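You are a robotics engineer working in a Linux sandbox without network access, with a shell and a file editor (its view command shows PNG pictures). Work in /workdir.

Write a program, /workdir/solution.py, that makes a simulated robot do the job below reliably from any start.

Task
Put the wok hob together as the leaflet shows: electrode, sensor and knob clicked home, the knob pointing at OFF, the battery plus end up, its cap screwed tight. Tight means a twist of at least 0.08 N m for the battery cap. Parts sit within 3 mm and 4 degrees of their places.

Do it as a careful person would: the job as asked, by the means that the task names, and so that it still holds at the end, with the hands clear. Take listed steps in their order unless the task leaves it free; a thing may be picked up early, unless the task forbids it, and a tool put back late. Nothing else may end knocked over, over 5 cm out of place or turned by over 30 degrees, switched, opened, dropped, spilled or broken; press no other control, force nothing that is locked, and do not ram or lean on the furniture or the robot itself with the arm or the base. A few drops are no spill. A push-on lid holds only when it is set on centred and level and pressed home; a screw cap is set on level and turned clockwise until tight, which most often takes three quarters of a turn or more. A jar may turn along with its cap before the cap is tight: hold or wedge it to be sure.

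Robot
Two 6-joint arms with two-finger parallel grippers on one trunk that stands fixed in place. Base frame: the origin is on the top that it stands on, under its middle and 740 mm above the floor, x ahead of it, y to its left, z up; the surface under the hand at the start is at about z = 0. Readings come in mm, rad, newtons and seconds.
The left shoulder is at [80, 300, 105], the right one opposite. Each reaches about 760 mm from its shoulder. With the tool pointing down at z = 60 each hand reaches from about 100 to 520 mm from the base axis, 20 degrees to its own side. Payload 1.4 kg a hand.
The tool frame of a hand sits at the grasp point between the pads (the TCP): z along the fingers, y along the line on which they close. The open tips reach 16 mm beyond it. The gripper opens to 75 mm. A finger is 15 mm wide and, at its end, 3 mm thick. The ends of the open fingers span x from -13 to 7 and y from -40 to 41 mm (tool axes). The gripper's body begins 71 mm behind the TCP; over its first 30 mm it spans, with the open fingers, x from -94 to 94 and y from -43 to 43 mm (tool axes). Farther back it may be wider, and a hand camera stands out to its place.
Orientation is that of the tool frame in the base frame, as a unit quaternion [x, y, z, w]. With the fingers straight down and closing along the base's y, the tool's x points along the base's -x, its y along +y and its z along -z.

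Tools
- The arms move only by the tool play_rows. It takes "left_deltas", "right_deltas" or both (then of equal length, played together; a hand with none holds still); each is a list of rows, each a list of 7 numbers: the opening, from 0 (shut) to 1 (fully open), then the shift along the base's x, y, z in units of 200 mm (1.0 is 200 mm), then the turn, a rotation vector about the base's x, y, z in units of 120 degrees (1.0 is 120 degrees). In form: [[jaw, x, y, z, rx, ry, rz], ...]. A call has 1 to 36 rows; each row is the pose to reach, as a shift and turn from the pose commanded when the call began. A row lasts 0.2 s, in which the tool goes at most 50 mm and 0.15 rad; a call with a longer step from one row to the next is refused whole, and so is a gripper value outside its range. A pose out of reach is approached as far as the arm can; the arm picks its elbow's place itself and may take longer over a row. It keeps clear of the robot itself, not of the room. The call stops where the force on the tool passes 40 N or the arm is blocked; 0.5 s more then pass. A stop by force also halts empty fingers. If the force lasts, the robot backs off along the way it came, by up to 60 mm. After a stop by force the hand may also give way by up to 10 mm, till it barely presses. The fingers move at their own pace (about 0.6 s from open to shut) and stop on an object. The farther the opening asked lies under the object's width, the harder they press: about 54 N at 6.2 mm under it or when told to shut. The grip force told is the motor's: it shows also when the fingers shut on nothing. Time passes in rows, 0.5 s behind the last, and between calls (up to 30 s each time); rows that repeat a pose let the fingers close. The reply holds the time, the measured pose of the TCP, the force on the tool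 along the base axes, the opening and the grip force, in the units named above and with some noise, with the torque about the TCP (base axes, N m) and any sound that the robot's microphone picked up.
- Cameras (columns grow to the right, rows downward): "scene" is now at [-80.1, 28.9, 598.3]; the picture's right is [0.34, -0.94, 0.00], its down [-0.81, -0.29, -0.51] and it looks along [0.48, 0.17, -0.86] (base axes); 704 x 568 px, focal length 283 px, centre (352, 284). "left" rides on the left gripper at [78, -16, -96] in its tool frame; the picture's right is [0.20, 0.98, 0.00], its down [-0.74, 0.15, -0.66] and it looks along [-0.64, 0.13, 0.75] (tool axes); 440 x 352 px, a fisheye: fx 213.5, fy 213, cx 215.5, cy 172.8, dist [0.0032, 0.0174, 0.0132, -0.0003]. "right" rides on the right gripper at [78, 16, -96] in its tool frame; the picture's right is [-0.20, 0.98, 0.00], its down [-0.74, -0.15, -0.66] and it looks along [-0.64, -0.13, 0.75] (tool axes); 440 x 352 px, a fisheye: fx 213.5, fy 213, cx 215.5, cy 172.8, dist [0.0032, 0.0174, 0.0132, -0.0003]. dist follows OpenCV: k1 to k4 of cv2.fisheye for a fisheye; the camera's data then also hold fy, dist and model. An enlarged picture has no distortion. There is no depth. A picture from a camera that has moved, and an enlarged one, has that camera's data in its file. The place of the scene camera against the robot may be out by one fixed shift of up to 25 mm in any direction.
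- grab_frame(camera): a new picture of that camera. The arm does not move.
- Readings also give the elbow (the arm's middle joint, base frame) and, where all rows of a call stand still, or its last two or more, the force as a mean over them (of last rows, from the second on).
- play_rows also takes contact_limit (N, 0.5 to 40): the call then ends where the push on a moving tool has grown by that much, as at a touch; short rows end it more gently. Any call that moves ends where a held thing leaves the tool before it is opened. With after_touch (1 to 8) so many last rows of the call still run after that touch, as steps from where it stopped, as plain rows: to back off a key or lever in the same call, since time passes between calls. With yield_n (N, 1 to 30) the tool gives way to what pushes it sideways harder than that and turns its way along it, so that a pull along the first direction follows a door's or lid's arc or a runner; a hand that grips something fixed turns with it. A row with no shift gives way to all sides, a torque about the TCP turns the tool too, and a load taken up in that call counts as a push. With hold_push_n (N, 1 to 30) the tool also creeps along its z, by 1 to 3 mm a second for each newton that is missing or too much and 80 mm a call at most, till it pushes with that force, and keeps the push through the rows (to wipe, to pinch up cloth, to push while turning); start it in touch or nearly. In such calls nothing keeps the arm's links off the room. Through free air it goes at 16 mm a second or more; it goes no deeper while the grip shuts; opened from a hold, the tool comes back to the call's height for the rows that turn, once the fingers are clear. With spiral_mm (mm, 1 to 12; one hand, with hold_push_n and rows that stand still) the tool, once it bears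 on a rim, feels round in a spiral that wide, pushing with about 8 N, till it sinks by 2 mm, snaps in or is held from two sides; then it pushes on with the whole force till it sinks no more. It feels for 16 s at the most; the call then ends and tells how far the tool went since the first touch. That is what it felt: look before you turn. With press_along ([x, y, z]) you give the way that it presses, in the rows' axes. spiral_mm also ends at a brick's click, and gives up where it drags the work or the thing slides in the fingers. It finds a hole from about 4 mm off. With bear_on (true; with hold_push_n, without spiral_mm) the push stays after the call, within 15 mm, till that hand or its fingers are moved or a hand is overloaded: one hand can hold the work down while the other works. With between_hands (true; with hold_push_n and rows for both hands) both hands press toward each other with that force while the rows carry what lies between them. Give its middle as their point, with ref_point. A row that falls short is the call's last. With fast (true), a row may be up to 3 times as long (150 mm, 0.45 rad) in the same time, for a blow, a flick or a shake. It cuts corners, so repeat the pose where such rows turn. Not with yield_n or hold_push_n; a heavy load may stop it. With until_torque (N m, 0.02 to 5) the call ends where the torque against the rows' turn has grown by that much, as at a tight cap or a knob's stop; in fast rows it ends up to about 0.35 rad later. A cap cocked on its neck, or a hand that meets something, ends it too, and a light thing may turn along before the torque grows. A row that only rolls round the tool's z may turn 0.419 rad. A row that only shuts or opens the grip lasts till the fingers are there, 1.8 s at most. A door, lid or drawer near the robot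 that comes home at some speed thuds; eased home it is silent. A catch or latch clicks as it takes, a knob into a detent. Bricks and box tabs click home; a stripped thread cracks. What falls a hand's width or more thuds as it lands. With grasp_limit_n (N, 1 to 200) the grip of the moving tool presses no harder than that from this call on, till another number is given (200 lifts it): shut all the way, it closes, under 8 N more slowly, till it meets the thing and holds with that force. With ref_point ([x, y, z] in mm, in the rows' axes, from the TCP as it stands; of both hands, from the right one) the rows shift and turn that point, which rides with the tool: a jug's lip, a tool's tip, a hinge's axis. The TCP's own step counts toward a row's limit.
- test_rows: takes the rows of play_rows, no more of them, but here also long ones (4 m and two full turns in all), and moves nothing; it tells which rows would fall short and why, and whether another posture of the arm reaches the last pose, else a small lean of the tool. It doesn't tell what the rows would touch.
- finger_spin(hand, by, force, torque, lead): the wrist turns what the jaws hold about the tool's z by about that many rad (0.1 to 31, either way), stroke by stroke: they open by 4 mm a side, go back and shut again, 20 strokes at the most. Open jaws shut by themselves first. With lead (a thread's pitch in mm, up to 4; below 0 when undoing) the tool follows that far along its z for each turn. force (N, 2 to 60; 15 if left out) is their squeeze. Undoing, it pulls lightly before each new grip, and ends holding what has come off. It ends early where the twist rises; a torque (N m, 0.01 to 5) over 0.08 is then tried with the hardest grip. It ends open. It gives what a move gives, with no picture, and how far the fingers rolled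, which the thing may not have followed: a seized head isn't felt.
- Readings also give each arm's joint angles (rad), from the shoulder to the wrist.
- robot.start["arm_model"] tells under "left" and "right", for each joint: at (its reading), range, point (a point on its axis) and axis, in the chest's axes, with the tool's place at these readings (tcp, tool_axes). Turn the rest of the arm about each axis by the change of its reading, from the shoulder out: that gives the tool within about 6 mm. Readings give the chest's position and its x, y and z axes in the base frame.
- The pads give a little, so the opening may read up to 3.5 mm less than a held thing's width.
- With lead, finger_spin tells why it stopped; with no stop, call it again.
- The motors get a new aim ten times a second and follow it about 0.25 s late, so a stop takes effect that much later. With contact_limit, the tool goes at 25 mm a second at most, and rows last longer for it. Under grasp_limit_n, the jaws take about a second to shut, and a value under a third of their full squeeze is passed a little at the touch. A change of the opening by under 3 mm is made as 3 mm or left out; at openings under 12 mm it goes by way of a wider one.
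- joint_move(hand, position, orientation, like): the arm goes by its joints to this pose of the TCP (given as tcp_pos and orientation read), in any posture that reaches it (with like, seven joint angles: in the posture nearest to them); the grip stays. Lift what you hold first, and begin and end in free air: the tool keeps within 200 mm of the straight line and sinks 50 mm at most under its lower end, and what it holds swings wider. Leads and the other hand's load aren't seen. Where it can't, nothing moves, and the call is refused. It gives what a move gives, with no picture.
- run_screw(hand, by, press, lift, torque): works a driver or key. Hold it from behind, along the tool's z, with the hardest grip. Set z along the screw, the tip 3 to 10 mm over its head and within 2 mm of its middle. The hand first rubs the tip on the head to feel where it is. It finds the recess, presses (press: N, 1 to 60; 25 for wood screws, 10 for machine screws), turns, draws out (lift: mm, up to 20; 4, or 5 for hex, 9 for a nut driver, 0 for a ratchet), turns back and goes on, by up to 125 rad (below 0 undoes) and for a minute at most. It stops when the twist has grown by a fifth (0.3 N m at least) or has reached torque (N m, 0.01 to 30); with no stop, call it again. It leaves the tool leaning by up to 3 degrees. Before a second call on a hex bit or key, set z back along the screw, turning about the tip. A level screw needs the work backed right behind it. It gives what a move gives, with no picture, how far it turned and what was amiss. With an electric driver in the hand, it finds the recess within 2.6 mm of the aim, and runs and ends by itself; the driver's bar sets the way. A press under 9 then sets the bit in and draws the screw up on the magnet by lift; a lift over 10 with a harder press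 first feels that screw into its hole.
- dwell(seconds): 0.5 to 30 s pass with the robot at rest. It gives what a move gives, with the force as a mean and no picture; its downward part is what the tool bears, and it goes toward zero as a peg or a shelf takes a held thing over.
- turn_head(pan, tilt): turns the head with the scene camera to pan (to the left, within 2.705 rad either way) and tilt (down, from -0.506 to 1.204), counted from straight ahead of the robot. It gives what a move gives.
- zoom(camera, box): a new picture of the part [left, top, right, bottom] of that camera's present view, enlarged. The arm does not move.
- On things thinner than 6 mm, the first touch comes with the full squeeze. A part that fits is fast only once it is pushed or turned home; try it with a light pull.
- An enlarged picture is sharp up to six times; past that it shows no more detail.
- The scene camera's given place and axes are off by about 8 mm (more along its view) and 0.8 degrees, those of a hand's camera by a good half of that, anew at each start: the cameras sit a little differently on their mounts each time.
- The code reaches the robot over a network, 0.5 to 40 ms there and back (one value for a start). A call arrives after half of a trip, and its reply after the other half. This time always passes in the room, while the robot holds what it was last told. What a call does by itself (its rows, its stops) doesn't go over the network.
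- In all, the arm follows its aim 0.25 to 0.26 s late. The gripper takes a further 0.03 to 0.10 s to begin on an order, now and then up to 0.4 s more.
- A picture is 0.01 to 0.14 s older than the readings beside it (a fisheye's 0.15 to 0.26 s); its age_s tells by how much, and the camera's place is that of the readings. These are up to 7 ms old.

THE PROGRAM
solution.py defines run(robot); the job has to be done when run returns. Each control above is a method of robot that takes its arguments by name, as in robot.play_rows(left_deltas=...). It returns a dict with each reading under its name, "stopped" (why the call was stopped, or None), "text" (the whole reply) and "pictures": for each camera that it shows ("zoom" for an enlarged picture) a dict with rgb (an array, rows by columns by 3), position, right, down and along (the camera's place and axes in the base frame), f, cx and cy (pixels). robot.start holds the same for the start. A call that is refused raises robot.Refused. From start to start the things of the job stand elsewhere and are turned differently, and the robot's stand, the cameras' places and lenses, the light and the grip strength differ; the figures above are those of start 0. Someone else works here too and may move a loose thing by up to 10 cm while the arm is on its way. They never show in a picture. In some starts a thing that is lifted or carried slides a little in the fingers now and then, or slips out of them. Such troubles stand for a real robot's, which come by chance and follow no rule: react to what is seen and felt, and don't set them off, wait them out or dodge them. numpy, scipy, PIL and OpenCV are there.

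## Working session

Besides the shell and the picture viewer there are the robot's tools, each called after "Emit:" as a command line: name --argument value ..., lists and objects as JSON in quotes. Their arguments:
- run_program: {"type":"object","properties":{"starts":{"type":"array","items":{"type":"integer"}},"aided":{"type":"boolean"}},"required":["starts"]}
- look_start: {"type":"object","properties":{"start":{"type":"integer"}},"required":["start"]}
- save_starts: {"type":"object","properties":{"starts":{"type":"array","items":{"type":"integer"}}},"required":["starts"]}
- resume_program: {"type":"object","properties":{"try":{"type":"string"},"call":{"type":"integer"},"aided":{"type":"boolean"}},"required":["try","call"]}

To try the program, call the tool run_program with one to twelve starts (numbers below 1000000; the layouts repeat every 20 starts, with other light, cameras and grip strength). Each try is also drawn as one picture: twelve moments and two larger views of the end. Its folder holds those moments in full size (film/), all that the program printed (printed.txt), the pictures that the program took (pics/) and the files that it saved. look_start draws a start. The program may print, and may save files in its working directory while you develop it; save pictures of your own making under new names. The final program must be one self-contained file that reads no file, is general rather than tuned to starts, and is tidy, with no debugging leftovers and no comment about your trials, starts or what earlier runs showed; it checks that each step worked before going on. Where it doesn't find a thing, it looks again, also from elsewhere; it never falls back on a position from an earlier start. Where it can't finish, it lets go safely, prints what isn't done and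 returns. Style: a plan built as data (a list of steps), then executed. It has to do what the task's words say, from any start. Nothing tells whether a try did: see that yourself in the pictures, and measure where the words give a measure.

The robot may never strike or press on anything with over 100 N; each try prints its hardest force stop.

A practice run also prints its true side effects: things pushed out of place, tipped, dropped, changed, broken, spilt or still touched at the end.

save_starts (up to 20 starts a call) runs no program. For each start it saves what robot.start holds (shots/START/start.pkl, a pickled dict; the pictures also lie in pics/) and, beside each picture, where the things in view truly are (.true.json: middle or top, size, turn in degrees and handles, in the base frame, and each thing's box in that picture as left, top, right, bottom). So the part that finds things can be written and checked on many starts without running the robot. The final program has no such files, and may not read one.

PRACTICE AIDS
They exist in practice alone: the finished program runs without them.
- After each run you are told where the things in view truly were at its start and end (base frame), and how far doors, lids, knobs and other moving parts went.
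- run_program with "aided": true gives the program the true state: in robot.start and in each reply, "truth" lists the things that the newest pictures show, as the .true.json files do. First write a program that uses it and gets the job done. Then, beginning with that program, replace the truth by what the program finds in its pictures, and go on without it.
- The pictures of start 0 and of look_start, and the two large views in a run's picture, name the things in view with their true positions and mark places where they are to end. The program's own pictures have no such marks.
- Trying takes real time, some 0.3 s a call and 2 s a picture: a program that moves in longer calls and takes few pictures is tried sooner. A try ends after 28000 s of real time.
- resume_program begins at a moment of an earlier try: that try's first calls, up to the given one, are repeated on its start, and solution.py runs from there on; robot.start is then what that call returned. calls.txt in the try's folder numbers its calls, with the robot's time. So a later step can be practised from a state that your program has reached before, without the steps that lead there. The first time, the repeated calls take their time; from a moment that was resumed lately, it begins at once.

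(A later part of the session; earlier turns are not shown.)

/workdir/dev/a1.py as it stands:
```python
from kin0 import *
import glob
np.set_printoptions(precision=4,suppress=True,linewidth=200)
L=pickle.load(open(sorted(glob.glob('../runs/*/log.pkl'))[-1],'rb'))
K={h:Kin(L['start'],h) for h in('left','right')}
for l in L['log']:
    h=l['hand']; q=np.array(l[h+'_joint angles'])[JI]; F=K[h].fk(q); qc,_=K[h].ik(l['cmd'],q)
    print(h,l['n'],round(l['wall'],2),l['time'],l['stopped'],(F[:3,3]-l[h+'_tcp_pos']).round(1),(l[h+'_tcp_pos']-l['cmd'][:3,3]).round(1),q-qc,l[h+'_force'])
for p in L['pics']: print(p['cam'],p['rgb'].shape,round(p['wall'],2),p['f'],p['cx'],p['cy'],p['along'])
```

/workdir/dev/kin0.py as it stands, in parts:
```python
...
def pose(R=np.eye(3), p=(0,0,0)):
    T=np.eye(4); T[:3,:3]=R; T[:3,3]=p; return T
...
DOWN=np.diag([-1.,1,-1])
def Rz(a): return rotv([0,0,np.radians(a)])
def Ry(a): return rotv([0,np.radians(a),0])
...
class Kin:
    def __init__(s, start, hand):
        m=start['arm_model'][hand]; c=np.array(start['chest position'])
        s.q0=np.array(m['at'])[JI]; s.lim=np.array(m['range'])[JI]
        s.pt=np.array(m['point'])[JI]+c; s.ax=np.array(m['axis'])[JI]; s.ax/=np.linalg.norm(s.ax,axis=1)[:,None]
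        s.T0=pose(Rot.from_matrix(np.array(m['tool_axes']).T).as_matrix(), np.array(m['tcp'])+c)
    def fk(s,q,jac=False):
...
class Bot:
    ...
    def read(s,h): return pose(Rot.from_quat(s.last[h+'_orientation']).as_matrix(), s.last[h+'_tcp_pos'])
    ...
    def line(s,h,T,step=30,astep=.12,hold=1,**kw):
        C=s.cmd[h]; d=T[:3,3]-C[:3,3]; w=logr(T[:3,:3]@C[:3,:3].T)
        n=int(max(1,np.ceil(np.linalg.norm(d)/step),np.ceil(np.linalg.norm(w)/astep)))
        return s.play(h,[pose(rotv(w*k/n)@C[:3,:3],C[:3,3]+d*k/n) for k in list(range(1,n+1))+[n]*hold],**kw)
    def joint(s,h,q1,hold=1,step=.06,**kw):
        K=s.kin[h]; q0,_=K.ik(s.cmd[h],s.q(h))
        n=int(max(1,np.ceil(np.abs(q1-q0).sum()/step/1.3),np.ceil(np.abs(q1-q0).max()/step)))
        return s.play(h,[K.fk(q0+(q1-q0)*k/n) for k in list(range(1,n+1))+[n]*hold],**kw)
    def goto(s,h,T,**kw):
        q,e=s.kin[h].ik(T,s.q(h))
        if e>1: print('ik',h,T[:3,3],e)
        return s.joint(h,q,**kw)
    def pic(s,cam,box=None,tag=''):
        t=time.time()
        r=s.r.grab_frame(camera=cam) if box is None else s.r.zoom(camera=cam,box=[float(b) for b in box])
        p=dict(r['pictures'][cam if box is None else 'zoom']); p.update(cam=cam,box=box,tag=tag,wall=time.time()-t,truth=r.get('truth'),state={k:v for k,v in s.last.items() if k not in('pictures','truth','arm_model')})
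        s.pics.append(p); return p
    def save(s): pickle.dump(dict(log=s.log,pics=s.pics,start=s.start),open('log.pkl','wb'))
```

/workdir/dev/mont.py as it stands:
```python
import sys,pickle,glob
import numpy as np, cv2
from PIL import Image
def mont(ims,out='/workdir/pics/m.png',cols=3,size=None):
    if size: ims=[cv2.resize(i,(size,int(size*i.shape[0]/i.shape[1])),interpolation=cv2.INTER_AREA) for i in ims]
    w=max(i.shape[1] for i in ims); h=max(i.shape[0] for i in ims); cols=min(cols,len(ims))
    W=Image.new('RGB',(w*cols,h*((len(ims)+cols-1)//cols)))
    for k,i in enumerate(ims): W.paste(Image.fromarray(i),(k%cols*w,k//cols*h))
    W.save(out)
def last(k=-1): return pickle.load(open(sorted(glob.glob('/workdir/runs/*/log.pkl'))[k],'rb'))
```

View /workdir/pics/m.png

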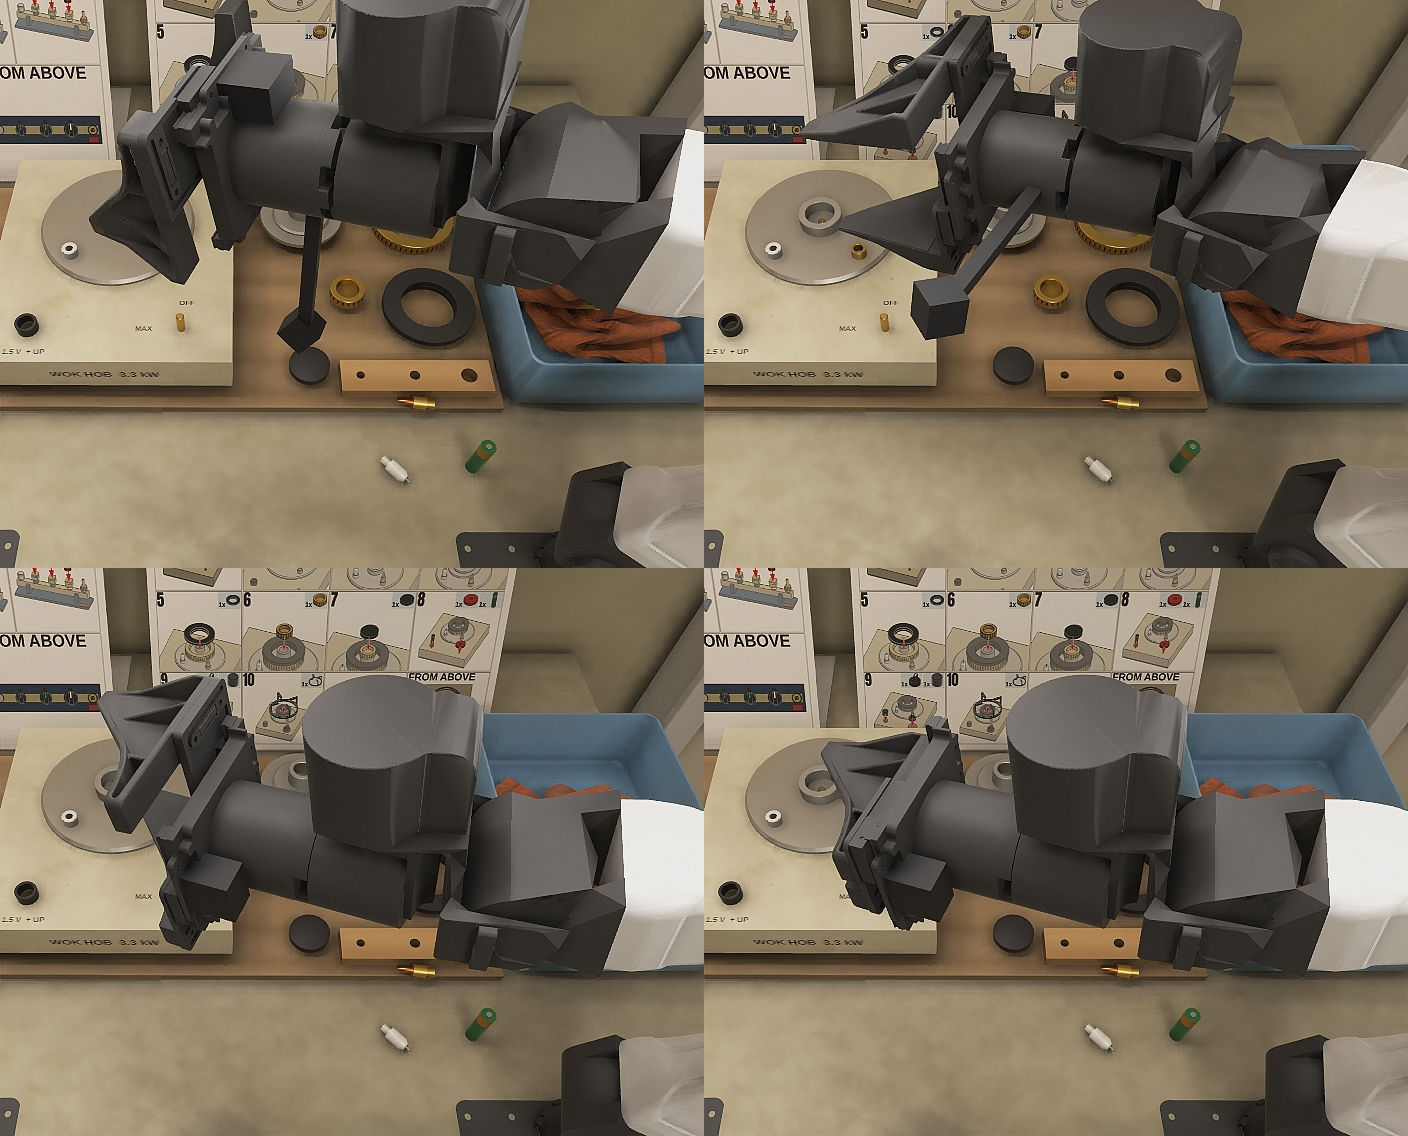

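View /workdir/pics/m2.png

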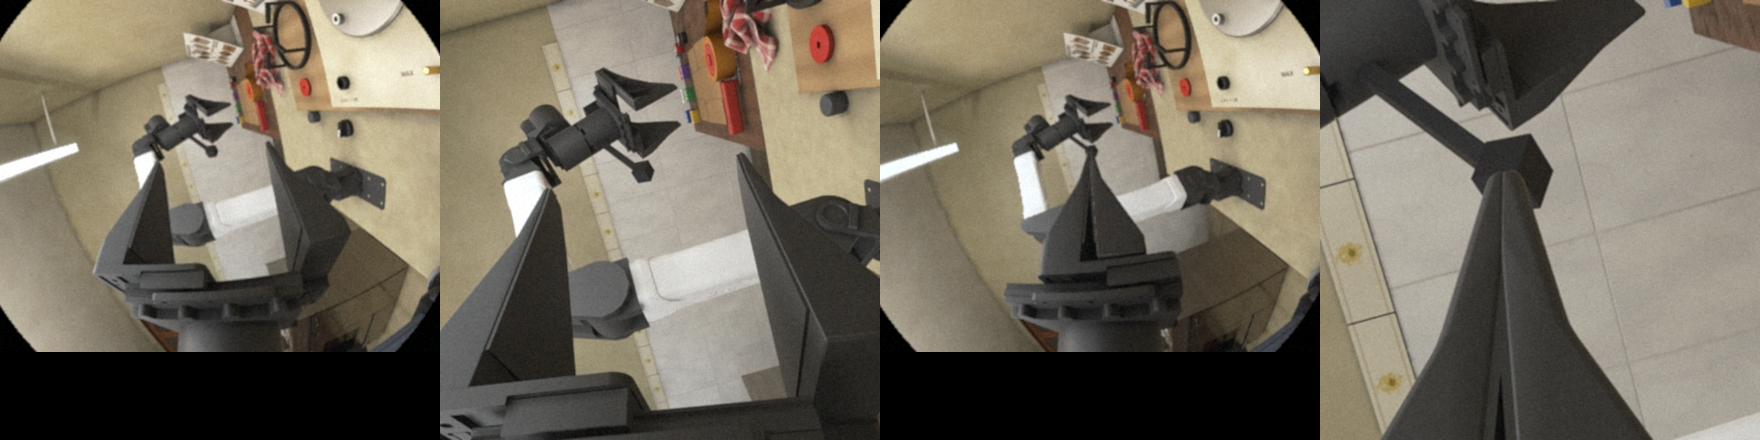

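```bash
cd /workdir/dev; cat > e2.py <<'EOF'
HULL=np.array([[0,0,16],[0,41,16],[0,-41,16],[97,30,-90],[97,-30,-90],[-94,45,-71],[-94,-45,-71],[-44,0,-240],[-120,0,-170]],float)
def run(robot):
    b=Bot(robot)
    tr={t['name']:t for t in robot.start['truth']}
    y0=tr['flame ring']['centre'][1]+338; hob=np.array([372,y0,75.])
    rng=np.random.default_rng(int(y0)+50)
    park={'left':pose(Rz(60)@Ry(-30)@DOWN,[220,580,260]),'right':pose(Rz(-50)@Ry(-30)@DOWN,[270,-550,260])}
    try:
        b.line('left',pose(Ry(-30)@DOWN,[380,300,260]))
        b.line('right',pose(Ry(-30)@DOWN,[380,-300,260]))
        for h in park: b.goto(h,park[h],step=.1)
        robot.turn_head(pan=float(np.arctan2(y0,450)),tilt=0.95)
        b.pic('scene'); b.pic('scene',[262,190,442,335]); b.pic('scene',[140,130,564,400]); b.pic('scene',[150,190,330,335]); b.pic('scene',[400,190,600,360])
        for h in ('left','right'):
            K=b.kin[h]; sg=-1 if h=='left' else 1; Q=[]
            while len(Q)<22:
                q=rng.uniform(K.lim[:,0]+.1,K.lim[:,1]-.1); q[0]=rng.uniform(-.4,1.5); T=K.fk(q)
                P=HULL@T[:3,:3].T+T[:3,3]
                if P[:,2].min()<140 or P[:,0].max()>520 or P[:,0].min()<130 or T[2,3]>260 or T[2,2]>-.5: continue
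                c=T[:3,:3]@[78,16*sg,-96]+T[:3,3]; d=T[:3,:3].T@(hob-c); n=np.linalg.norm(d)
                if n<380 and d@[-.2,0,.98]/n>.93: Q.append(q)
            cur=b.q(h)
            while Q:
                i=int(np.argmin([np.abs(q-cur).sum() for q in Q])); cur=Q.pop(i)
                b.joint(h,cur,step=.085,hold=3)
                b.pic(h,tag='fish'); b.pic(h,[110,0,330,180],tag='wide')
            b.goto(h,park[h],step=.085)
    finally: b.save()
EOF
cat kin0.py e2.py > ../solution.py
```

```text
(no output)
```

Emit:
run_program --starts '[2,10]' --aided true

```text
start 2: the program ran to its end; ended at 233 s after 148 calls; force stops 0; side effects: none; picture: runs/004_start2/film.png
truly, at the start (base frame, mm): burner head middle [464.0, -125.0, 32.0], turned -90.0 degrees; flame ring middle [464.0, -258.0, 19.0], turned -90.0 degrees; ring cover middle [336.0, -258.0, 19.0], turned -90.0 degrees; inner flame crown middle [363.0, -160.0, 23.0], turned 21.0 degrees; inner flame cover middle [151.0, -257.0, 8.0], turned 7.0 degrees; wok stand middle [418.0, 444.0, 49.0], turned -180.0 degrees; knob collar middle [262.0, 340.0, 17.0], turned -90.0 degrees; hob battery middle [247.0, -285.0, 37.0], turned -90.0 degrees; spark electrode middle [279.0, -178.0, 18.0], turned -180.0 degrees; flame sensor middle [220.0, -196.0, 18.0], turned -175.0 degrees; hob knob middle [220.0, 270.0, 25.0], turned 2.0 degrees; battery cap middle [199.0, 384.0, 13.0], turned 165.0 degrees; orange t-shirt middle [368.0, -428.0, 36.0], its own corners (two of the hem, then the upper outer ends) [[372.0, -507.0, 5.0], [364.0, -435.0, 5.0], [466.0, -379.0, 5.0], [291.0, -483.0, 5.0]], the middle of its top edge [391.0, -344.0, 9.0], 21% lying open; washing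 basket middle [377.0, -431.0, 40.0], turned 0.0 degrees; wok hob case middle [372.0, 80.0, 53.0], turned -90.0 degrees; gas rail leaflet middle [641.0, 315.0, 133.0], turned -90.0 degrees
truly, at the end (base frame, mm): burner head middle [464.0, -125.0, 32.0], turned -90.0 degrees; flame ring middle [464.0, -258.0, 19.0], turned -90.0 degrees; ring cover middle [336.0, -258.0, 19.0], turned -90.0 degrees; inner flame crown middle [363.0, -160.0, 23.0], turned 21.0 degrees; inner flame cover middle [151.0, -257.0, 8.0], turned 7.0 degrees; wok stand middle [418.0, 444.0, 49.0], turned -180.0 degrees; knob collar middle [262.0, 340.0, 17.0], turned -90.0 degrees; hob battery middle [247.0, -285.0, 37.0], turned -90.0 degrees; spark electrode middle [279.0, -178.0, 18.0], turned -180.0 degrees; flame sensor middle [220.0, -196.0, 18.0], turned -175.0 degrees; hob knob middle [220.0, 270.0, 25.0], turned 2.0 degrees; battery cap middle [199.0, 384.0, 13.0], turned 165.0 degrees; orange t-shirt middle [368.0, -428.0, 36.0], its own corners (two of the hem, then the upper outer ends) [[372.0, -507.0, 5.0], [364.0, -435.0, 5.0], [466.0, -379.0, 5.0], [291.0, -483.0, 5.0]], the middle of its top edge [391.0, -344.0, 9.0], 21% lying open; washing basket middle [377.0, -431.0, 40.0], turned 0.0 degrees; checked tea towel middle [405.0, 620.0, 21.0], its own corners [[261.0, 620.0, 1.0], [417.0, 556.0, 1.0], [503.0, 684.0, 1.0], [368.0, 663.0, 4.0]], 22% lying open; red tape gun middle [288.0, 815.0, 29.0], turned 0.0 degrees

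start 10: the program ran to its end; ended at 225 s after 146 calls; force stops 0; side effects: none; picture: runs/004_start10/film.png
truly, at the start (base frame, mm): burner head middle [464.0, -175.0, 32.0], turned -90.0 degrees; flame ring middle [464.0, -308.0, 19.0], turned -90.0 degrees; ring cover middle [321.0, -286.0, 19.0], turned -6.0 degrees; inner flame crown middle [204.0, -127.0, 12.0], turned -180.0 degrees; inner flame cover middle [167.0, -335.0, 8.0], turned -3.0 degrees; wok stand middle [420.0, 285.0, 49.0], turned -90.0 degrees; knob collar middle [280.0, 316.0, 17.0], turned -17.0 degrees; hob battery middle [247.0, -335.0, 37.0], turned -90.0 degrees; spark electrode middle [278.0, -159.0, 18.0], turned -116.0 degrees; flame sensor middle [183.0, -234.0, 7.0], turned -166.0 degrees; hob knob middle [204.0, 187.0, 20.0], turned -88.0 degrees; battery cap middle [252.0, 458.0, 13.0], turned -50.0 degrees; orange t-shirt middle [368.0, -478.0, 36.0], its own corners (two of the hem, then the upper outer ends) [[372.0, -557.0, 5.0], [364.0, -485.0, 5.0], [466.0, -429.0, 5.0], [291.0, -533.0, 5.0]], the middle of its top edge [391.0, -394.0, 9.0], 21% lying open; washing basket middle [377.0, -481.0, 40.0], turned 0.0 degrees; gas rail leaflet middle [641.0, 265.0, 133.0], turned -90.0 degrees; wok hob case middle [372.0, 30.0, 53.0], turned -90.0 degrees
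truly, at the end (base frame, mm): burner head middle [464.0, -175.0, 32.0], turned -90.0 degrees; flame ring middle [464.0, -308.0, 19.0], turned -90.0 degrees; ring cover middle [321.0, -286.0, 19.0], turned -6.0 degrees; inner flame crown middle [204.0, -127.0, 12.0], turned -180.0 degrees; inner flame cover middle [167.0, -335.0, 8.0], turned -3.0 degrees; wok stand middle [420.0, 285.0, 49.0], turned -90.0 degrees; knob collar middle [280.0, 316.0, 17.0], turned -17.0 degrees; hob battery middle [247.0, -335.0, 37.0], turned -90.0 degrees; spark electrode middle [278.0, -159.0, 18.0], turned -116.0 degrees; flame sensor middle [183.0, -234.0, 7.0], turned -166.0 degrees; hob knob middle [204.0, 187.0, 20.0], turned -88.0 degrees; battery cap middle [252.0, 458.0, 13.0], turned -50.0 degrees; orange t-shirt middle [368.0, -478.0, 36.0], its own corners (two of the hem, then the upper outer ends) [[372.0, -557.0, 5.0], [364.0, -485.0, 5.0], [466.0, -429.0, 5.0], [291.0, -533.0, 5.0]], the middle of its top edge [391.0, -394.0, 9.0], 21% lying open; washing basket middle [377.0, -481.0, 40.0], turned 0.0 degrees; checked tea towel middle [405.0, 570.0, 21.0], its own corners [[261.0, 570.0, 1.0], [417.0, 506.0, 1.0], [503.0, 634.0, 1.0], [368.0, 613.0, 4.0]], 22% lying open; red tape gun middle [288.0, 765.0, 29.0], turned 0.0 degrees
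```

```bash
cd /workdir/dev; python3 a1.py | cut -c1-170 | sed -n '1,30p;51,62p'; python3 -c "
from mont import *
for k in (-2,-1):
  L=last(k); print(sum(l['wall'] for l in L['log']),sum(l['wall'] for l in L['pics']))
P=last()['pics']; mont([P[i]['rgb'] for i in (1,3,5,6,9,10,55,56)],cols=4,size=440)"
```

```text
left 6 1.19 1.8 None [-0.   0.3 -0.1] [-1.2 -1.3 -1.8] [0.0028 0.003  0.0015 0.0067 0.0002 0.0019] [-0.2, -0.6, 0.1]
right 6 1.09 3.5 None [0.5 0.1 0.2] [-1.1  1.6 -1.2] [ 0.0074  0.0029 -0.0008  0.0047  0.0055  0.0053] [-0.6, 0.6, -0.5]
left 12 1.84 6.5 None [ 0.7 -0.1  0.4] [ 0.8 -0.9  0.1] [ 0.0057 -0.0013 -0.0003 -0.0003  0.001   0.0018] [1.9, 1.3, 2.1]
right 10 1.76 9.1 None [-0.1  0.2  0.3] [ 1.2  0.5 -1.6] [ 0.0056 -0.0001  0.0052 -0.0032  0.0023 -0.0021] [1.5, -1.1, 2.1]
left 23 3.7 17.0 None [ 0.1  0.1 -0.2] [ 1.4  1.  -0.4] [-0.0024  0.0056 -0.0035 -0.001   0.003   0.0006] [1.7, -0.4, 1.3]
left 19 4.28 21.4 None [-0.2 -0.   0.2] [-0.2  0.1  0.4] [ 0.0046  0.0039 -0.0078  0.0069  0.0103  0.0144] [1.4, 0.1, 0.3]
left 23 3.22 26.6 None [-0.3 -0.1 -0.3] [ 0.7 -0.8  1.3] [ 0.0035  0.002  -0.0038 -0.0007 -0.0027 -0.0038] [0.2, -0.6, 0.2]
left 13 1.84 29.8 None [0.2 0.5 0.2] [-2.7 -0.3 -1.8] [-0.0013 -0.0055  0.0088  0.0029  0.0036 -0.0014] [-0.5, -1.7, -0.5]
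left 14 2.19 33.2 None [ 0.3  0.1 -0.1] [ 0.2  0.8 -1.1] [-0.0067  0.0036  0.0029 -0.0005 -0.0062 -0.0037] [0.5, 0.4, -0.8]
left 11 1.58 36.0 None [ 0.5  0.1 -0.1] [-1.7  1.3 -0.8] [-0.0047  0.0021 -0.0013  0.0085 -0.0031 -0.0103] [-2.0, 0.5, -1.2]
left 22 3.16 41.0 None [ 0.4  0.3 -0. ] [ 1.1  1.4 -0.5] [-0.0048  0.0074 -0.0076  0.0089  0.0058 -0.0011] [1.7, 0.3, 1.0]
left 24 3.05 46.4 None [-0.1  0.1 -0.1] [-1.6  1.1 -0.4] [-0.0038 -0.0048  0.0015  0.0084 -0.0092  0.0056] [-0.1, 1.3, -0.3]
left 9 1.42 48.8 None [ 0.1 -0.2  0.4] [0.4 0.7 0.5] [-0.0011 -0.0068  0.0063 -0.0087  0.0041  0.0078] [-1.6, 1.4, -1.0]
left 13 1.75 52.0 None [0.1 0.4 0. ] [ 1.   1.4 -0.2] [-0.0041 -0.0102  0.0157 -0.0151  0.001  -0.008 ] [-1.3, 1.8, -1.2]
left 14 1.86 55.4 None [0.5 0.3 0.5] [ 0.  -0.8 -0.6] [-0.0021  0.0058 -0.0081  0.0063 -0.0035  0.0029] [0.3, -1.3, -0.4]
left 12 1.68 58.4 None [ 0.3  0.3 -0.1] [ 2.2 -0.4  1. ] [-0.0066  0.0005 -0.002  -0.0065  0.0013  0.003 ] [1.3, -1.6, 0.4]
left 15 2.04 62.0 None [0.3 0.1 0.1] [-1.9 -1.2 -1.4] [ 0.0032 -0.0072  0.0115 -0.0078 -0.0088 -0.0076] [-0.6, 1.4, -1.9]
left 13 1.89 65.2 None [0.  0.3 0.1] [0.2 1.5 2.5] [-0.0053 -0.003  -0.0091  0.0096 -0.0076 -0.0074] [-0.3, -0.1, 0.3]
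left 31 4.08 72.0 None [-0.2  0.4  0.3] [-1.  -0.5  2.2] [ 0.0041 -0.0049 -0.0028  0.0039  0.0041  0.0026] [-0.1, -0.9, 0.5]
left 13 1.94 75.2 None [0.3 0.1 0.3] [-0.9 -0.9 -1.6] [-0.0011  0.0025 -0.001   0.0015 -0.0084  0.0034] [-0.4, -1.2, 0.3]
left 18 2.42 79.4 None [-0.1  0.   0. ] [ 1.1  2.4 -1.3] [-0.0052 -0.0018  0.0062 -0.0024  0.0037 -0.0006] [0.2, -0.2, -0.4]
left 10 1.57 82.0 None [0.4 0.5 0.5] [ 0.9  0.8 -1.3] [-0.0097 -0.0013  0.0009 -0.0021 -0.0106  0.0013] [0.4, -1.4, 0.6]
left 18 2.48 86.2 None [ 0.1  0.5 -0.3] [-1.3  0.1 -3.8] [ 0.0062 -0.0004  0.0097  0.0016  0.0095  0.    ] [0.7, -0.9, -0.2]
left 23 3.01 91.4 None [-0.5  0.1 -0.7] [ 1.1 -0.2  1.8] [ 0.0073  0.003  -0.0065  0.0015  0.0114  0.005 ] [0.7, -0.6, 0.8]
left 36 4.79 99.2 None [0.2 0.1 0.1] [ 0.6  0.  -0.5] [ 0.0036  0.0025 -0.0029 -0.0026  0.0075 -0.0056] [1.9, 0.8, 1.9]
left 9 1.57 101.5 None [0.2 0.1 0.1] [-0.1 -0.2  0.6] [ 0.002  -0.0001 -0.0037  0.0005  0.0035 -0.0057] [-0.4, -0.4, -0.8]
left 36 4.19 109.3 None [0.3 0.2 0.2] [-0.3  0.   0.3] [-0.003  -0.0042  0.0043 -0.004  -0.0032  0.0056] [-2.5, 1.0, -2.5]
left 31 4.25 116.0 None [ 0.1  0.3 -0.3] [-0.3  1.   0.7] [-0.0038 -0.0065  0.0079 -0.0042 -0.003   0.0067] [-1.1, 0.7, -1.6]
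left 35 4.75 123.7 None [0.6 0.  0.1] [ 0.9 -1.4 -1. ] [ 0.0037  0.0007  0.0017  0.0017 -0.006  -0.0052] [1.2, 1.1, 2.2]
right 30 5.46 132.7 None [-0.   0.1  0.3] [0.4 0.4 0.2] [ 0.0012  0.0053 -0.0082  0.0059  0.0046  0.005 ] [0.4, 1.2, 0.6]
right 36 5.13 222.3 None [0.1 0.  0.7] [ 2.  -1.1  3.7] [-0.0023 -0.0128  0.0061 -0.012   0.0065 -0.0032] [-7.4, -4.6, -4.2]
right 7 1.28 224.2 None [-0.2  0.5 -0.7] [12.1  4.3 -2.2] [-0.0034 -0.033   0.0888 -0.1079  0.0057 -0.0042] [-19.6, -11.8, -13.6]
right 36 5.2 232.0 None [0.1 0.5 0.5] [ 1.1  0.7 -1.5] [ 0.0032 -0.0003  0.0045 -0.0028 -0.0059 -0.0083] [1.7, 0.8, 0.9]
right 4 0.97 233.3 None [0.2 0.2 0.1] [ 1.1  0.4 -0.9] [ 0.0056  0.0039 -0.0018  0.0018  0.0023 -0.0021] [1.3, -1.1, 3.7]
scene (568, 704, 3) 0.68 276.8 352.0 284.0 [ 0.5729  0.1016 -0.8133]
scene (568, 704, 3) 0.54 1082.4 352.0 368.1 [ 0.5729  0.1016 -0.8133]
scene (568, 704, 3) 0.51 459.5 352.0 315.5 [ 0.5729  0.1016 -0.8133]
scene (568, 704, 3) 0.5 1082.4 790.0 368.1 [ 0.5729  0.1016 -0.8133]
scene (568, 704, 3) 0.48 924.7 -142.5 314.1 [ 0.5729  0.1016 -0.8133]
left (352, 440, 3) 0.65 213.5 215.5 172.8 [ 0.7457 -0.1951 -0.6371]
left (440, 440, 3) 0.49 301.2 208.8 389.0 [ 0.7457 -0.1951 -0.6371]
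left (352, 440, 3) 0.59 213.5 215.5 172.8 [ 0.8373 -0.5442 -0.0526]
138.0640218257904 46.35322380065918
143.2990608215332 46.852625608444214
```

View /workdir/pics/m.png

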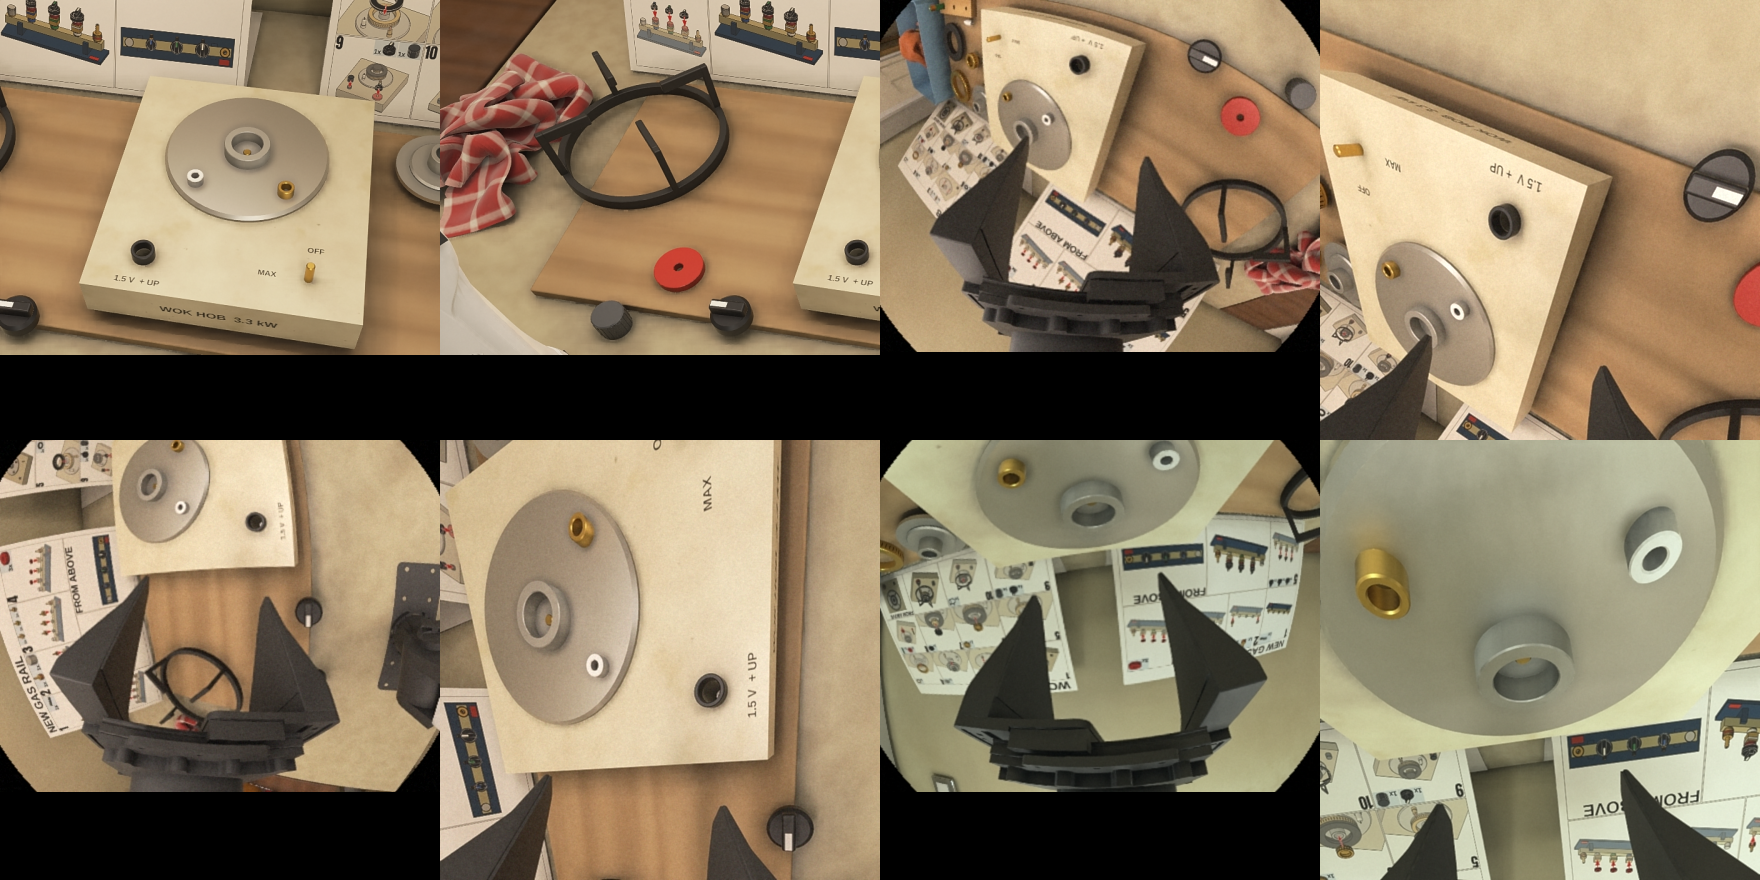

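```bash
mkdir -p /workdir/src; cd /workdir/src; cat > a_geom.py <<'EOF'
"""Assembles the wok hob: finds each part with the cameras, carries it to its seat and checks it there."""
import itertools
from dataclasses import dataclass, field

import cv2
import numpy as np
from scipy.spatial import ConvexHull
from scipy.spatial.transform import Rotation

# ---------------------------------------------------------------- poses (mm, rad)

DEG = np.pi / 180
X, Y, Z = np.eye(3)
norm = np.linalg.norm


def unit(v):
    v = np.asarray(v, float)
    return v / (norm(v, axis=-1, keepdims=True) + 1e-12)


def rot(vector):
    return cv2.Rodrigues(np.asarray(vector, float))[0]


def rotvec(R):
    v = np.array([R[2, 1] - R[1, 2], R[0, 2] - R[2, 0], R[1, 0] - R[0, 1]]) / 2
    s, c = norm(v), (R[0, 0] + R[1, 1] + R[2, 2] - 1) / 2
    if c < -0.99:
        return Rotation.from_matrix(R).as_rotvec()
    return v if s < 1e-9 else v * np.arctan2(s, c) / s


def pose(R=None, p=(0, 0, 0)):
    T = np.eye(4)
    if R is not None:
        T[:3, :3] = R
    T[:3, 3] = p
    return T


def inv(T):
    return pose(T[:3, :3].T, -T[:3, :3].T @ T[:3, 3])


def apply(T, points):
    return np.asarray(points, float) @ T[:3, :3].T + T[:3, 3]


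def nudge(v):
    """The pose made of the shift v[:3] and the turn v[3:]."""
    return pose(rot(v[3:6]), v[:3])


def moved(T, shift=(0, 0, 0), turn=(0, 0, 0)):
    """T shifted along, and turned in place about, the outer frame's axes."""
    return pose(rot(turn) @ T[:3, :3], T[:3, 3] + shift)


def gap(A, B):
    """The shift and turn with which moved() takes A to B."""
    return np.concatenate([B[:3, 3] - A[:3, 3], rotvec(B[:3, :3] @ A[:3, :3].T)])


def swing(a, b):
    """The smallest turn that takes direction a to direction b."""
    axis = np.cross(a, b)
    angle = np.arctan2(norm(axis), np.dot(a, b))
    return unit(axis if norm(axis) > 1e-9 else np.cross(a, [0.6, 0.8, 0.01])) * angle


def wrap(angle, period=2 * np.pi):
    return (angle + period / 2) % period - period / 2


def heading(v):
    return np.arctan2(v[1], v[0])


# ---------------------------------------------------------------- solids

class Lathe:
    """A solid of revolution about an upright axis, given by its outline of (radius, height) corners."""

    def __init__(self, outline, paint, at=(0, 0)):
        self.outline, self.paint = np.array(outline, float), paint
        self.at = np.array([at[0], at[1], 0.0])
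        (self.r0, self.z0), (self.r1, self.z1) = self.outline.T, np.roll(self.outline, -1, 0).T
        self.flat = np.abs(self.z1 - self.z0) < 1e-6
        self.wall = ~self.flat & (self.r0 + self.r1 > 0)
        self.centre = self.at + Z * (self.z0.min() + self.z0.max()) / 2
        self.reach = np.hypot(self.r0.max(), np.ptp(self.z0) / 2)

    def edges(self, eye, count):
        """Points and directions of the rims and of the outline as seen from eye."""
        points, along = [], []
        for r, z in self.outline[self.r0 > 0]:
            a = np.linspace(0, 2 * np.pi, max(10, count(2 * np.pi * r)), endpoint=False)
            points.append(np.stack([r * np.cos(a), r * np.sin(a), z + 0 * a], 1))
            along.append(np.stack([-np.sin(a), np.cos(a), 0 * a], 1))
        eye = eye - self.at
        for r0, z0, r1, z1 in zip(*(v[self.wall] for v in (self.r0, self.z0, self.r1, self.z1))):
            c = (r0 + (r1 - r0) * (eye[2] - z0) / (z1 - z0)) / (norm(eye[:2]) + 1e-9)
            n = count(np.hypot(r1 - r0, z1 - z0) * (abs(c) < 0.98))
            for side in (-1, 1) if n else ():
                a = heading(eye) + side * np.arccos(np.clip(c, -1, 1))
                p, q = (np.array([r * np.cos(a), r * np.sin(a), z]) for r, z in ((r0, z0), (r1, z1)))
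                points.append(p + np.outer((np.arange(n) + 0.5) / n, q - p))
                along.append(np.tile(unit(q - p), (n, 1)))
        return np.vstack(points) + self.at, np.vstack(along)

    def hit(self, eye, rays):
        """How far each ray goes until it meets the solid."""
        o, dz = eye - self.at, rays[:, 2:]
        dd, od, oo = (rays[:, :2] ** 2).sum(1)[:, None], (rays[:, :2] @ o[:2])[:, None], o[:2] @ o[:2]
        with np.errstate(all='ignore'):
            r0, r1 = self.r0[self.flat], self.r1[self.flat]
            t = (self.z0[self.flat] - o[2]) / dz
            r = np.sqrt(oo + 2 * t * od + t * t * dd)
            found = [np.where((t > 0) & ((r - r0) * (r - r1) <= 0), t, np.inf)]
            r0, z0, r1, z1 = (v[self.wall] for v in (self.r0, self.z0, self.r1, self.z1))
            slope = (r1 - r0) / (z1 - z0)
            here = r0 + slope * (o[2] - z0)
            a, b = dd - (slope * dz) ** 2, od - here * slope * dz
            root = np.sqrt(b * b - a * (oo - here ** 2))
            for t in ((-b - root) / a, (-b + root) / a):
                z = o[2] + t * dz
                found.append(np.where((t > 0) & ((z - z0) * (z - z1) <= 0), t, np.inf))
        return np.hstack(found).min(1)

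    def distance(self, points):
        """Distance of points from the surface, below zero inside."""
        r, z = norm(points[:, :2] - self.at[:2], axis=1)[:, None], points[:, 2:]
        real = self.flat | self.wall
        r0, z0, dr, dz = self.r0[real], self.z0[real], (self.r1 - self.r0)[real], (self.z1 - self.z0)[real]
        s = np.clip(((r - r0) * dr + (z - z0) * dz) / (dr * dr + dz * dz), 0, 1)
        near = np.sqrt(((r - r0 - s * dr) ** 2 + (z - z0 - s * dz) ** 2).min(1))
        crossed = ((z0 > z) != (z0 + dz > z)) & (r < r0 + dr * (z - z0) / (dz + 1e-12))
        return np.where(crossed.sum(1) % 2, -near, near)


class Block:
    """A convex solid, given by its corners."""

    def __init__(self, corners, paint):
        self.corners, self.paint = np.array(corners, float), paint
        hull = ConvexHull(self.corners)
        self.planes = np.unique(hull.equations.round(6), axis=0)
        self.ridges = sorted({tuple(sorted(set(hull.simplices[i]) & set(hull.simplices[j])))
                              for i, row in enumerate(hull.neighbors) for j in row
                              if hull.equations[i, :3] @ hull.equations[j, :3] < 0.97})
        self.centre = self.corners.mean(0)
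        self.reach = norm(self.corners - self.centre, axis=1).max()

    def edges(self, eye, count):
        points, along = [], []
        for p, q in self.corners[np.array(self.ridges)]:
            n = max(1, count(norm(q - p)))
            points.append(p + np.outer((np.arange(n) + 0.5) / n, q - p))
            along.append(np.tile(unit(q - p), (n, 1)))
        return np.vstack(points), np.vstack(along)

    def hit(self, eye, rays):
        slope = rays @ self.planes[:, :3].T + 1e-12
        t = -(self.planes[:, :3] @ eye + self.planes[:, 3]) / slope
        enter, leave = np.where(slope < 0, t, -np.inf).max(1), np.where(slope > 0, t, np.inf).min(1)
        return np.where((enter < leave) & (enter > 0), enter, np.inf)

    def distance(self, points):
        return (points @ self.planes[:, :3].T + self.planes[:, 3]).max(1)


def box(xs, ys, zs, paint, T=np.eye(4)):
    return Block(apply(T, list(itertools.product(xs, ys, zs))), paint)


def cast(things, eye, rays):
    """Depth and number of the first solid along each ray; things is a list of (solids, pose)."""
    depth, which = np.full(len(rays), np.inf), np.full(len(rays), -1)
    for number, (solid, T) in enumerate((s, T) for solids, T in things for s in solids):
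        to = apply(T, solid.centre) - eye
        beyond = to @ to - solid.reach ** 2
        near = np.flatnonzero(rays @ to > (np.sqrt(beyond) if beyond > 0 else -np.inf))
        if len(near):
            t = solid.hit(apply(inv(T), eye), rays[near] @ T[:3, :3])
            closer = t < depth[near]
            depth[near[closer]], which[near[closer]] = t[closer], number
    return depth, which


EOF
cat > c_vision.py <<'EOF'
# ---------------------------------------------------------------- pictures and edge fitting

class View:
    """A picture with its lens; `told` is the camera's pose as read, `T` the best guess of the true one."""

    def __init__(self, picture, camera):
        self.camera = camera
        self.rgb = np.asarray(picture['rgb'], np.float32)
        self.size = np.array(self.rgb.shape[1::-1])
        self.focal = np.array([picture['f'], picture.get('fy', picture['f'])], float)
        self.centre = np.array([picture['cx'], picture['cy']], float) - 0.5
        self.bend = picture.get('dist') if picture.get('model') == 'fisheye' else None
        u, _, vt = np.linalg.svd(np.array([picture['right'], picture['down'], picture['along']], float).T)
        self.T = self.told = pose(u @ vt, picture['position'])
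        self.smooth = cv2.GaussianBlur(self.rgb, (0, 0), 0.7)

    def stretch(self, angle):
        return 1 + sum(k * angle ** (2 * i + 2) for i, k in enumerate(self.bend))

    def lens(self, p):
        """Pixels of points given in the camera's frame."""
        if self.bend is None:
            return p[..., :2] / np.maximum(p[..., 2:], 1e-3) * self.focal + self.centre
        r = norm(p[..., :2], axis=-1, keepdims=True) + 1e-9
        angle = np.arctan2(r, p[..., 2:])
        return p[..., :2] / r * angle * self.stretch(angle) * self.focal + self.centre

    def pixels(self, points):
        return self.lens(apply(inv(self.T), points))

    def rays(self, pixels):
        p = (np.asarray(pixels, float) - self.centre) / self.focal
        ahead = np.ones(p.shape[:-1] + (1,))
        if self.bend is not None:
            angle = r = norm(p, axis=-1, keepdims=True) + 1e-9
            for _ in range(8):
                angle = r / self.stretch(angle)
            p, ahead = p / r * np.sin(angle), np.cos(angle)
        return unit(np.concatenate([p, ahead], -1)) @ self.T[:3, :3].T

    def on_level(self, pixels, height):
        rays, eye = self.rays(pixels), self.T[:3, 3]
        return eye + rays * (height - eye[2]) / np.minimum(rays[..., 2:], -1e-3)

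    def shows(self, pixels, margin=3):
        inside = ((pixels > margin) & (pixels < self.size - 1 - margin)).all(-1)
        if self.bend is not None:
            inside &= norm((pixels - self.centre) / self.focal, axis=-1) < 1.02
        return inside


def sample(image, pixels):
    pixels = np.asarray(pixels, np.float32)
    return cv2.remap(image, pixels[..., 0], pixels[..., 1], cv2.INTER_LINEAR, borderMode=cv2.BORDER_REPLICATE)


class Trace:
    """The edges of some solids that a view shows, and the picture's edges that lie near them."""

    def __init__(self, view, solids, T, blockers=(), spacing=5.0):
        """T and the blockers' poses are in the camera's frame."""
        self.view = view
        eye = inv(T)[:3, 3]
        parts = []
        for solid in solids:
            step = spacing * max(norm(solid.centre - eye), 60) / view.focal[0]
            parts.append(solid.edges(eye, lambda length: int(min(length / step, 30 + length / step / 4, 220) + 0.5)))
        points, along = (np.vstack(v) for v in zip(*parts))
        p = apply(T, points)
        keep = np.flatnonzero(view.shows(view.lens(p)) & (p[:, 2] > 15))
        self.in_frame = len(keep)
        p = p[keep]
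        keep = keep[(cast([(solids, T), *blockers], np.zeros(3), unit(p))[0] > norm(p, axis=1) - 0.4)
                    & (norm(np.cross(along[keep] @ T[:3, :3].T, unit(p)), axis=1) > 0.25)]
        self.points, self.along = points[keep], along[keep]
        self.lay(T)

    def lay(self, T):
        self.at = self.view.lens(apply(T, self.points))
        self.tangent = unit(self.view.lens(apply(T, self.points + 0.05 * self.along)) - self.at)
        self.normal = self.tangent[:, ::-1] * [1, -1]

    def search(self, reach):
        """Finds the strongest picture edges across each model edge, within reach pixels."""
        self.offsets, self.strength = np.zeros((2, len(self.at), 4))
        if not len(self.at):
            return
        steps = np.arange(-int(reach) - 2, int(reach) + 3)
        line = self.at[:, None] + steps[:, None] * self.normal[:, None]
        colour = sum(sample(self.view.smooth, line + k * self.tangent[:, None]) for k in (-1.5, 0, 1.5)) / 3
        slope = norm(colour[:, 2:] - colour[:, :-2], axis=2)
        a, b, c = slope[:, :-2], slope[:, 1:-1], slope[:, 2:]
        contrast = (b - 3) / (colour[:, 2:-2].mean(2) + 50)
        strength = np.where((b > a) & (b >= c) & (contrast > 0.025), contrast / (np.abs(contrast) + 0.12), 0)
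        place = steps[2:-2] + 0.5 * (a - c) / np.minimum(a - 2 * b + c, -1e-6)
        best = np.argsort(-strength, axis=1)[:, :4]
        self.strength = np.take_along_axis(strength, best, 1)
        self.offsets = np.where(self.strength > 0, np.take_along_axis(place, best, 1), 1e3)

    def across(self, T):
        return ((self.view.lens(apply(T, self.points)) - self.at) * self.normal).sum(1)

    def match(self, across, scale):
        """The miss of each edge point against its likeliest picture edge, and the weight of that pairing."""
        miss = self.offsets - across[:, None]
        weight = self.strength / (1 + (miss / scale) ** 2) ** 2
        rows, best = np.arange(len(miss)), weight.argmax(1)
        return miss[rows, best], weight[rows, best]

    def support(self, T, within=1.2):
        """For each edge point, whether the picture has an edge there."""
        self.lay(T)
        self.search(3)
        return ((np.abs(self.offsets) < within) & (self.strength > 0.22)).any(1)

    def slides(self, reach, count=1):
        """The shifts in the picture, up to reach pixels, at which the edges match best."""
        shrink = max(1.0, reach / 30)
        image = cv2.resize(self.view.smooth, None, fx=1 / shrink, fy=1 / shrink, interpolation=cv2.INTER_AREA)
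        image = np.log(cv2.GaussianBlur(image, (0, 0), 0.8) + 40)
        gx, gy = cv2.Sobel(image, -1, 1, 0) / 8, cv2.Sobel(image, -1, 0, 1) / 8
        size = (gx * gx + gy * gy).sum(2) + 0.025 ** 2
        r = int(np.ceil(reach / shrink))
        fields = [np.pad(cv2.GaussianBlur(f.sum(2) / size, (0, 0), 0.8), r + 1)
                  for f in (gx * gx - gy * gy, 2 * gx * gy)]
        score = np.zeros((2 * r + 1, 2 * r + 1), np.float32)
        for (u, v), (nx, ny) in zip(((self.at + 0.5) / shrink).astype(int) + 1, self.normal.astype(np.float32)):
            window = np.s_[v:v + 2 * r + 1, u:u + 2 * r + 1]
            score += (nx * nx - ny * ny) * fields[0][window] + 2 * nx * ny * fields[1][window]
        v, u = np.nonzero(score == cv2.dilate(score, np.ones((5, 5))))
        return [(np.array([u[i], v[i]]) - r) * shrink for i in np.argsort(-score[v, u])[:count]]


@dataclass
class Sight:
    """Solids expected in a view. place(x) is their pose in the camera's frame for the unknowns x."""
    view: View
    solids: list
    place: object
    blockers: object = lambda x: ()
    weight: float = 1.0


@dataclass
class Fit:
    x: np.ndarray
    spread: np.ndarray
    shares: list
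    counts: list

    @property
    def share(self):
        """The part of all expected edge points that the pictures bear out."""
        return float(np.dot(self.shares, self.counts) / max(sum(self.counts), 1))


EDGE_NOISE = 1.0


def fit_edges(sights, prior, start=None, reaches=(10, 5, 3)):
    """Finds the unknowns (zero on average, with covariance or deviations prior) that lay the models on the pictures."""
    prior = np.asarray(prior, float)
    stiffness = np.diag(prior ** -2.0) if prior.ndim == 1 else np.linalg.inv(prior)
    x = np.zeros(len(prior)) if start is None else np.array(start, float)
    for reach in reaches:
        traces = [Trace(s.view, s.solids, s.place(x), s.blockers(x)) for s in sights]
        slopes = []
        for s, trace in zip(sights, traces):
            trace.search(reach)
            slopes.append(np.stack([trace.across(s.place(x + step)) for step in 1e-5 * np.eye(len(x))], 1) / 1e-5)
        step = np.zeros(len(x))
        for scale in np.geomspace(0.6 * reach, max(0.8, 0.2 * reach), 8):
            A, b = stiffness.copy(), -stiffness @ (x + step)
            for s, trace, J in zip(sights, traces, slopes):
                miss, weight = trace.match(J @ step, scale)
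                weight = weight * s.weight / EDGE_NOISE ** 2
                A, b = A + J.T @ (J * weight[:, None]), b + J.T @ (weight * miss)
            step += np.linalg.solve(A, b)
        x = x + step
    found = [trace.support(s.place(x)) for s, trace in zip(sights, traces)]
    return Fit(x, np.linalg.inv(A), [f.mean() if len(f) else 0.0 for f in found], [len(f) for f in found])


EOF
cd ../dev; cat > lib.py <<'EOF'
import glob,os,pickle,time
for _f in sorted(glob.glob('/workdir/src/[a-y]_*.py')): exec(compile(open(_f).read(),_f,'exec'))
from mont import mont
np.set_printoptions(precision=2,suppress=True,linewidth=200)
def load(pat): return pickle.load(open(sorted(glob.glob(f'/workdir/runs/{pat}/log.pkl'))[-1],'rb'))
def overlay(view,things,up=1,crop=None,blockers=(),col=(0,255,0)):
    im=cv2.resize(view.rgb.astype(np.uint8),None,fx=up,fy=up,interpolation=cv2.INTER_CUBIC)
    C=inv(view.T); al=[(s,C@T) for s,T in list(things)+list(blockers)]
    for s,T in things:
        t=Trace(view,s,C@T,al,spacing=4)
        if not len(t.at): continue
        ok=t.support(C@T)
        for (u,v),o in zip((t.at+.5)*up-.5,ok):
            u,v=int(round(u)),int(round(v)); im[v:v+1+(up>1),u:u+1+(up>1)]=col if o else (255,0,255)
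    if crop is not None: im=im[int(crop[1]*up):int(crop[3]*up),int(crop[0]*up):int(crop[2]*up)]
    return im
EOF
python3 - <<'EOF'
from lib import *
K=np.array([[1234.6,0,229.7],[0,1234.6,541.8],[0,0,1]])
uv=np.array([[228,62],[628,159],[515,547],[42,403.]]);P=np.array([[138,125,0],[138,-125,0],[-138,-125,0],[-138,125,0.]])
_,r,t=cv2.solvePnP(P,uv,K,None); T=inv(pose(rot(r.ravel()),t.ravel())); print(T)
def bp(u,v,z):
    d=T[:3,:3]@np.linalg.solve(K,[u,v,1]); return T[:3,3]+d*(z-T[2,3])/d[2]
for n,u,v,zs in [('flb',53,452,(-40,-45,-50)),('plate',373,227,(5,)),('plate l',225,227,(3,)),('plate r',522,237,(3,)),('boss',374,202,(20,24,26)),('bossl',332,202,(24,)),('bossil',346,202,(24,)),('el',272,247,(12,15)),('sens',428,290,(12,15)),('spin',441,431,(20,24,26)),('spinb',437,457,(0,)),('bat',157,361,(10,12)),('batb',159,372,(0,))]:
    print(n,[bp(u,v,z) for z in zs])
EOF
```

```text
[[   0.35   -0.82    0.46 -456.24]
 [  -0.94   -0.3     0.18 -101.84]
 [  -0.01   -0.49   -0.87  520.61]
 [   0.      0.      0.      1.  ]]
flb [array([-141.4 ,  123.28,  -40.  ]), array([-138.59,  125.29,  -45.  ]), array([-135.78,  127.3 ,  -50.  ])]
plate [array([32.15, -1.18,  5.  ])]
plate l [array([ 5.99, 77.47,  3.  ])]
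plate r [array([ 54.88, -81.09,   3.  ])]
boss [array([35.8 ,  0.79, 20.  ]), array([31.87, -0.03, 24.  ]), array([29.9 , -0.44, 26.  ])]
bossl [array([24.14, 21.54, 24.  ])]
bossil [array([26.72, 14.35, 24.  ])]
el [array([-7.13, 45.05, 12.  ]), array([-9.78, 44.18, 15.  ])]
sens [array([ -7.77, -43.35,  12.  ]), array([-10.41, -43.69,  15.  ])]
spin [array([-99.09, -74.65,  20.  ]), array([-101.95,  -74.87,   24.  ]), array([-103.37,  -74.98,   26.  ])]
spinb [array([-100.79,  -75.91,    0.  ])]
bat [array([-99.49,  75.76,  10.  ]), array([-100.88,   75.06,   12.  ])]
batb [array([-98.86,  75.54,   0.  ])]
```

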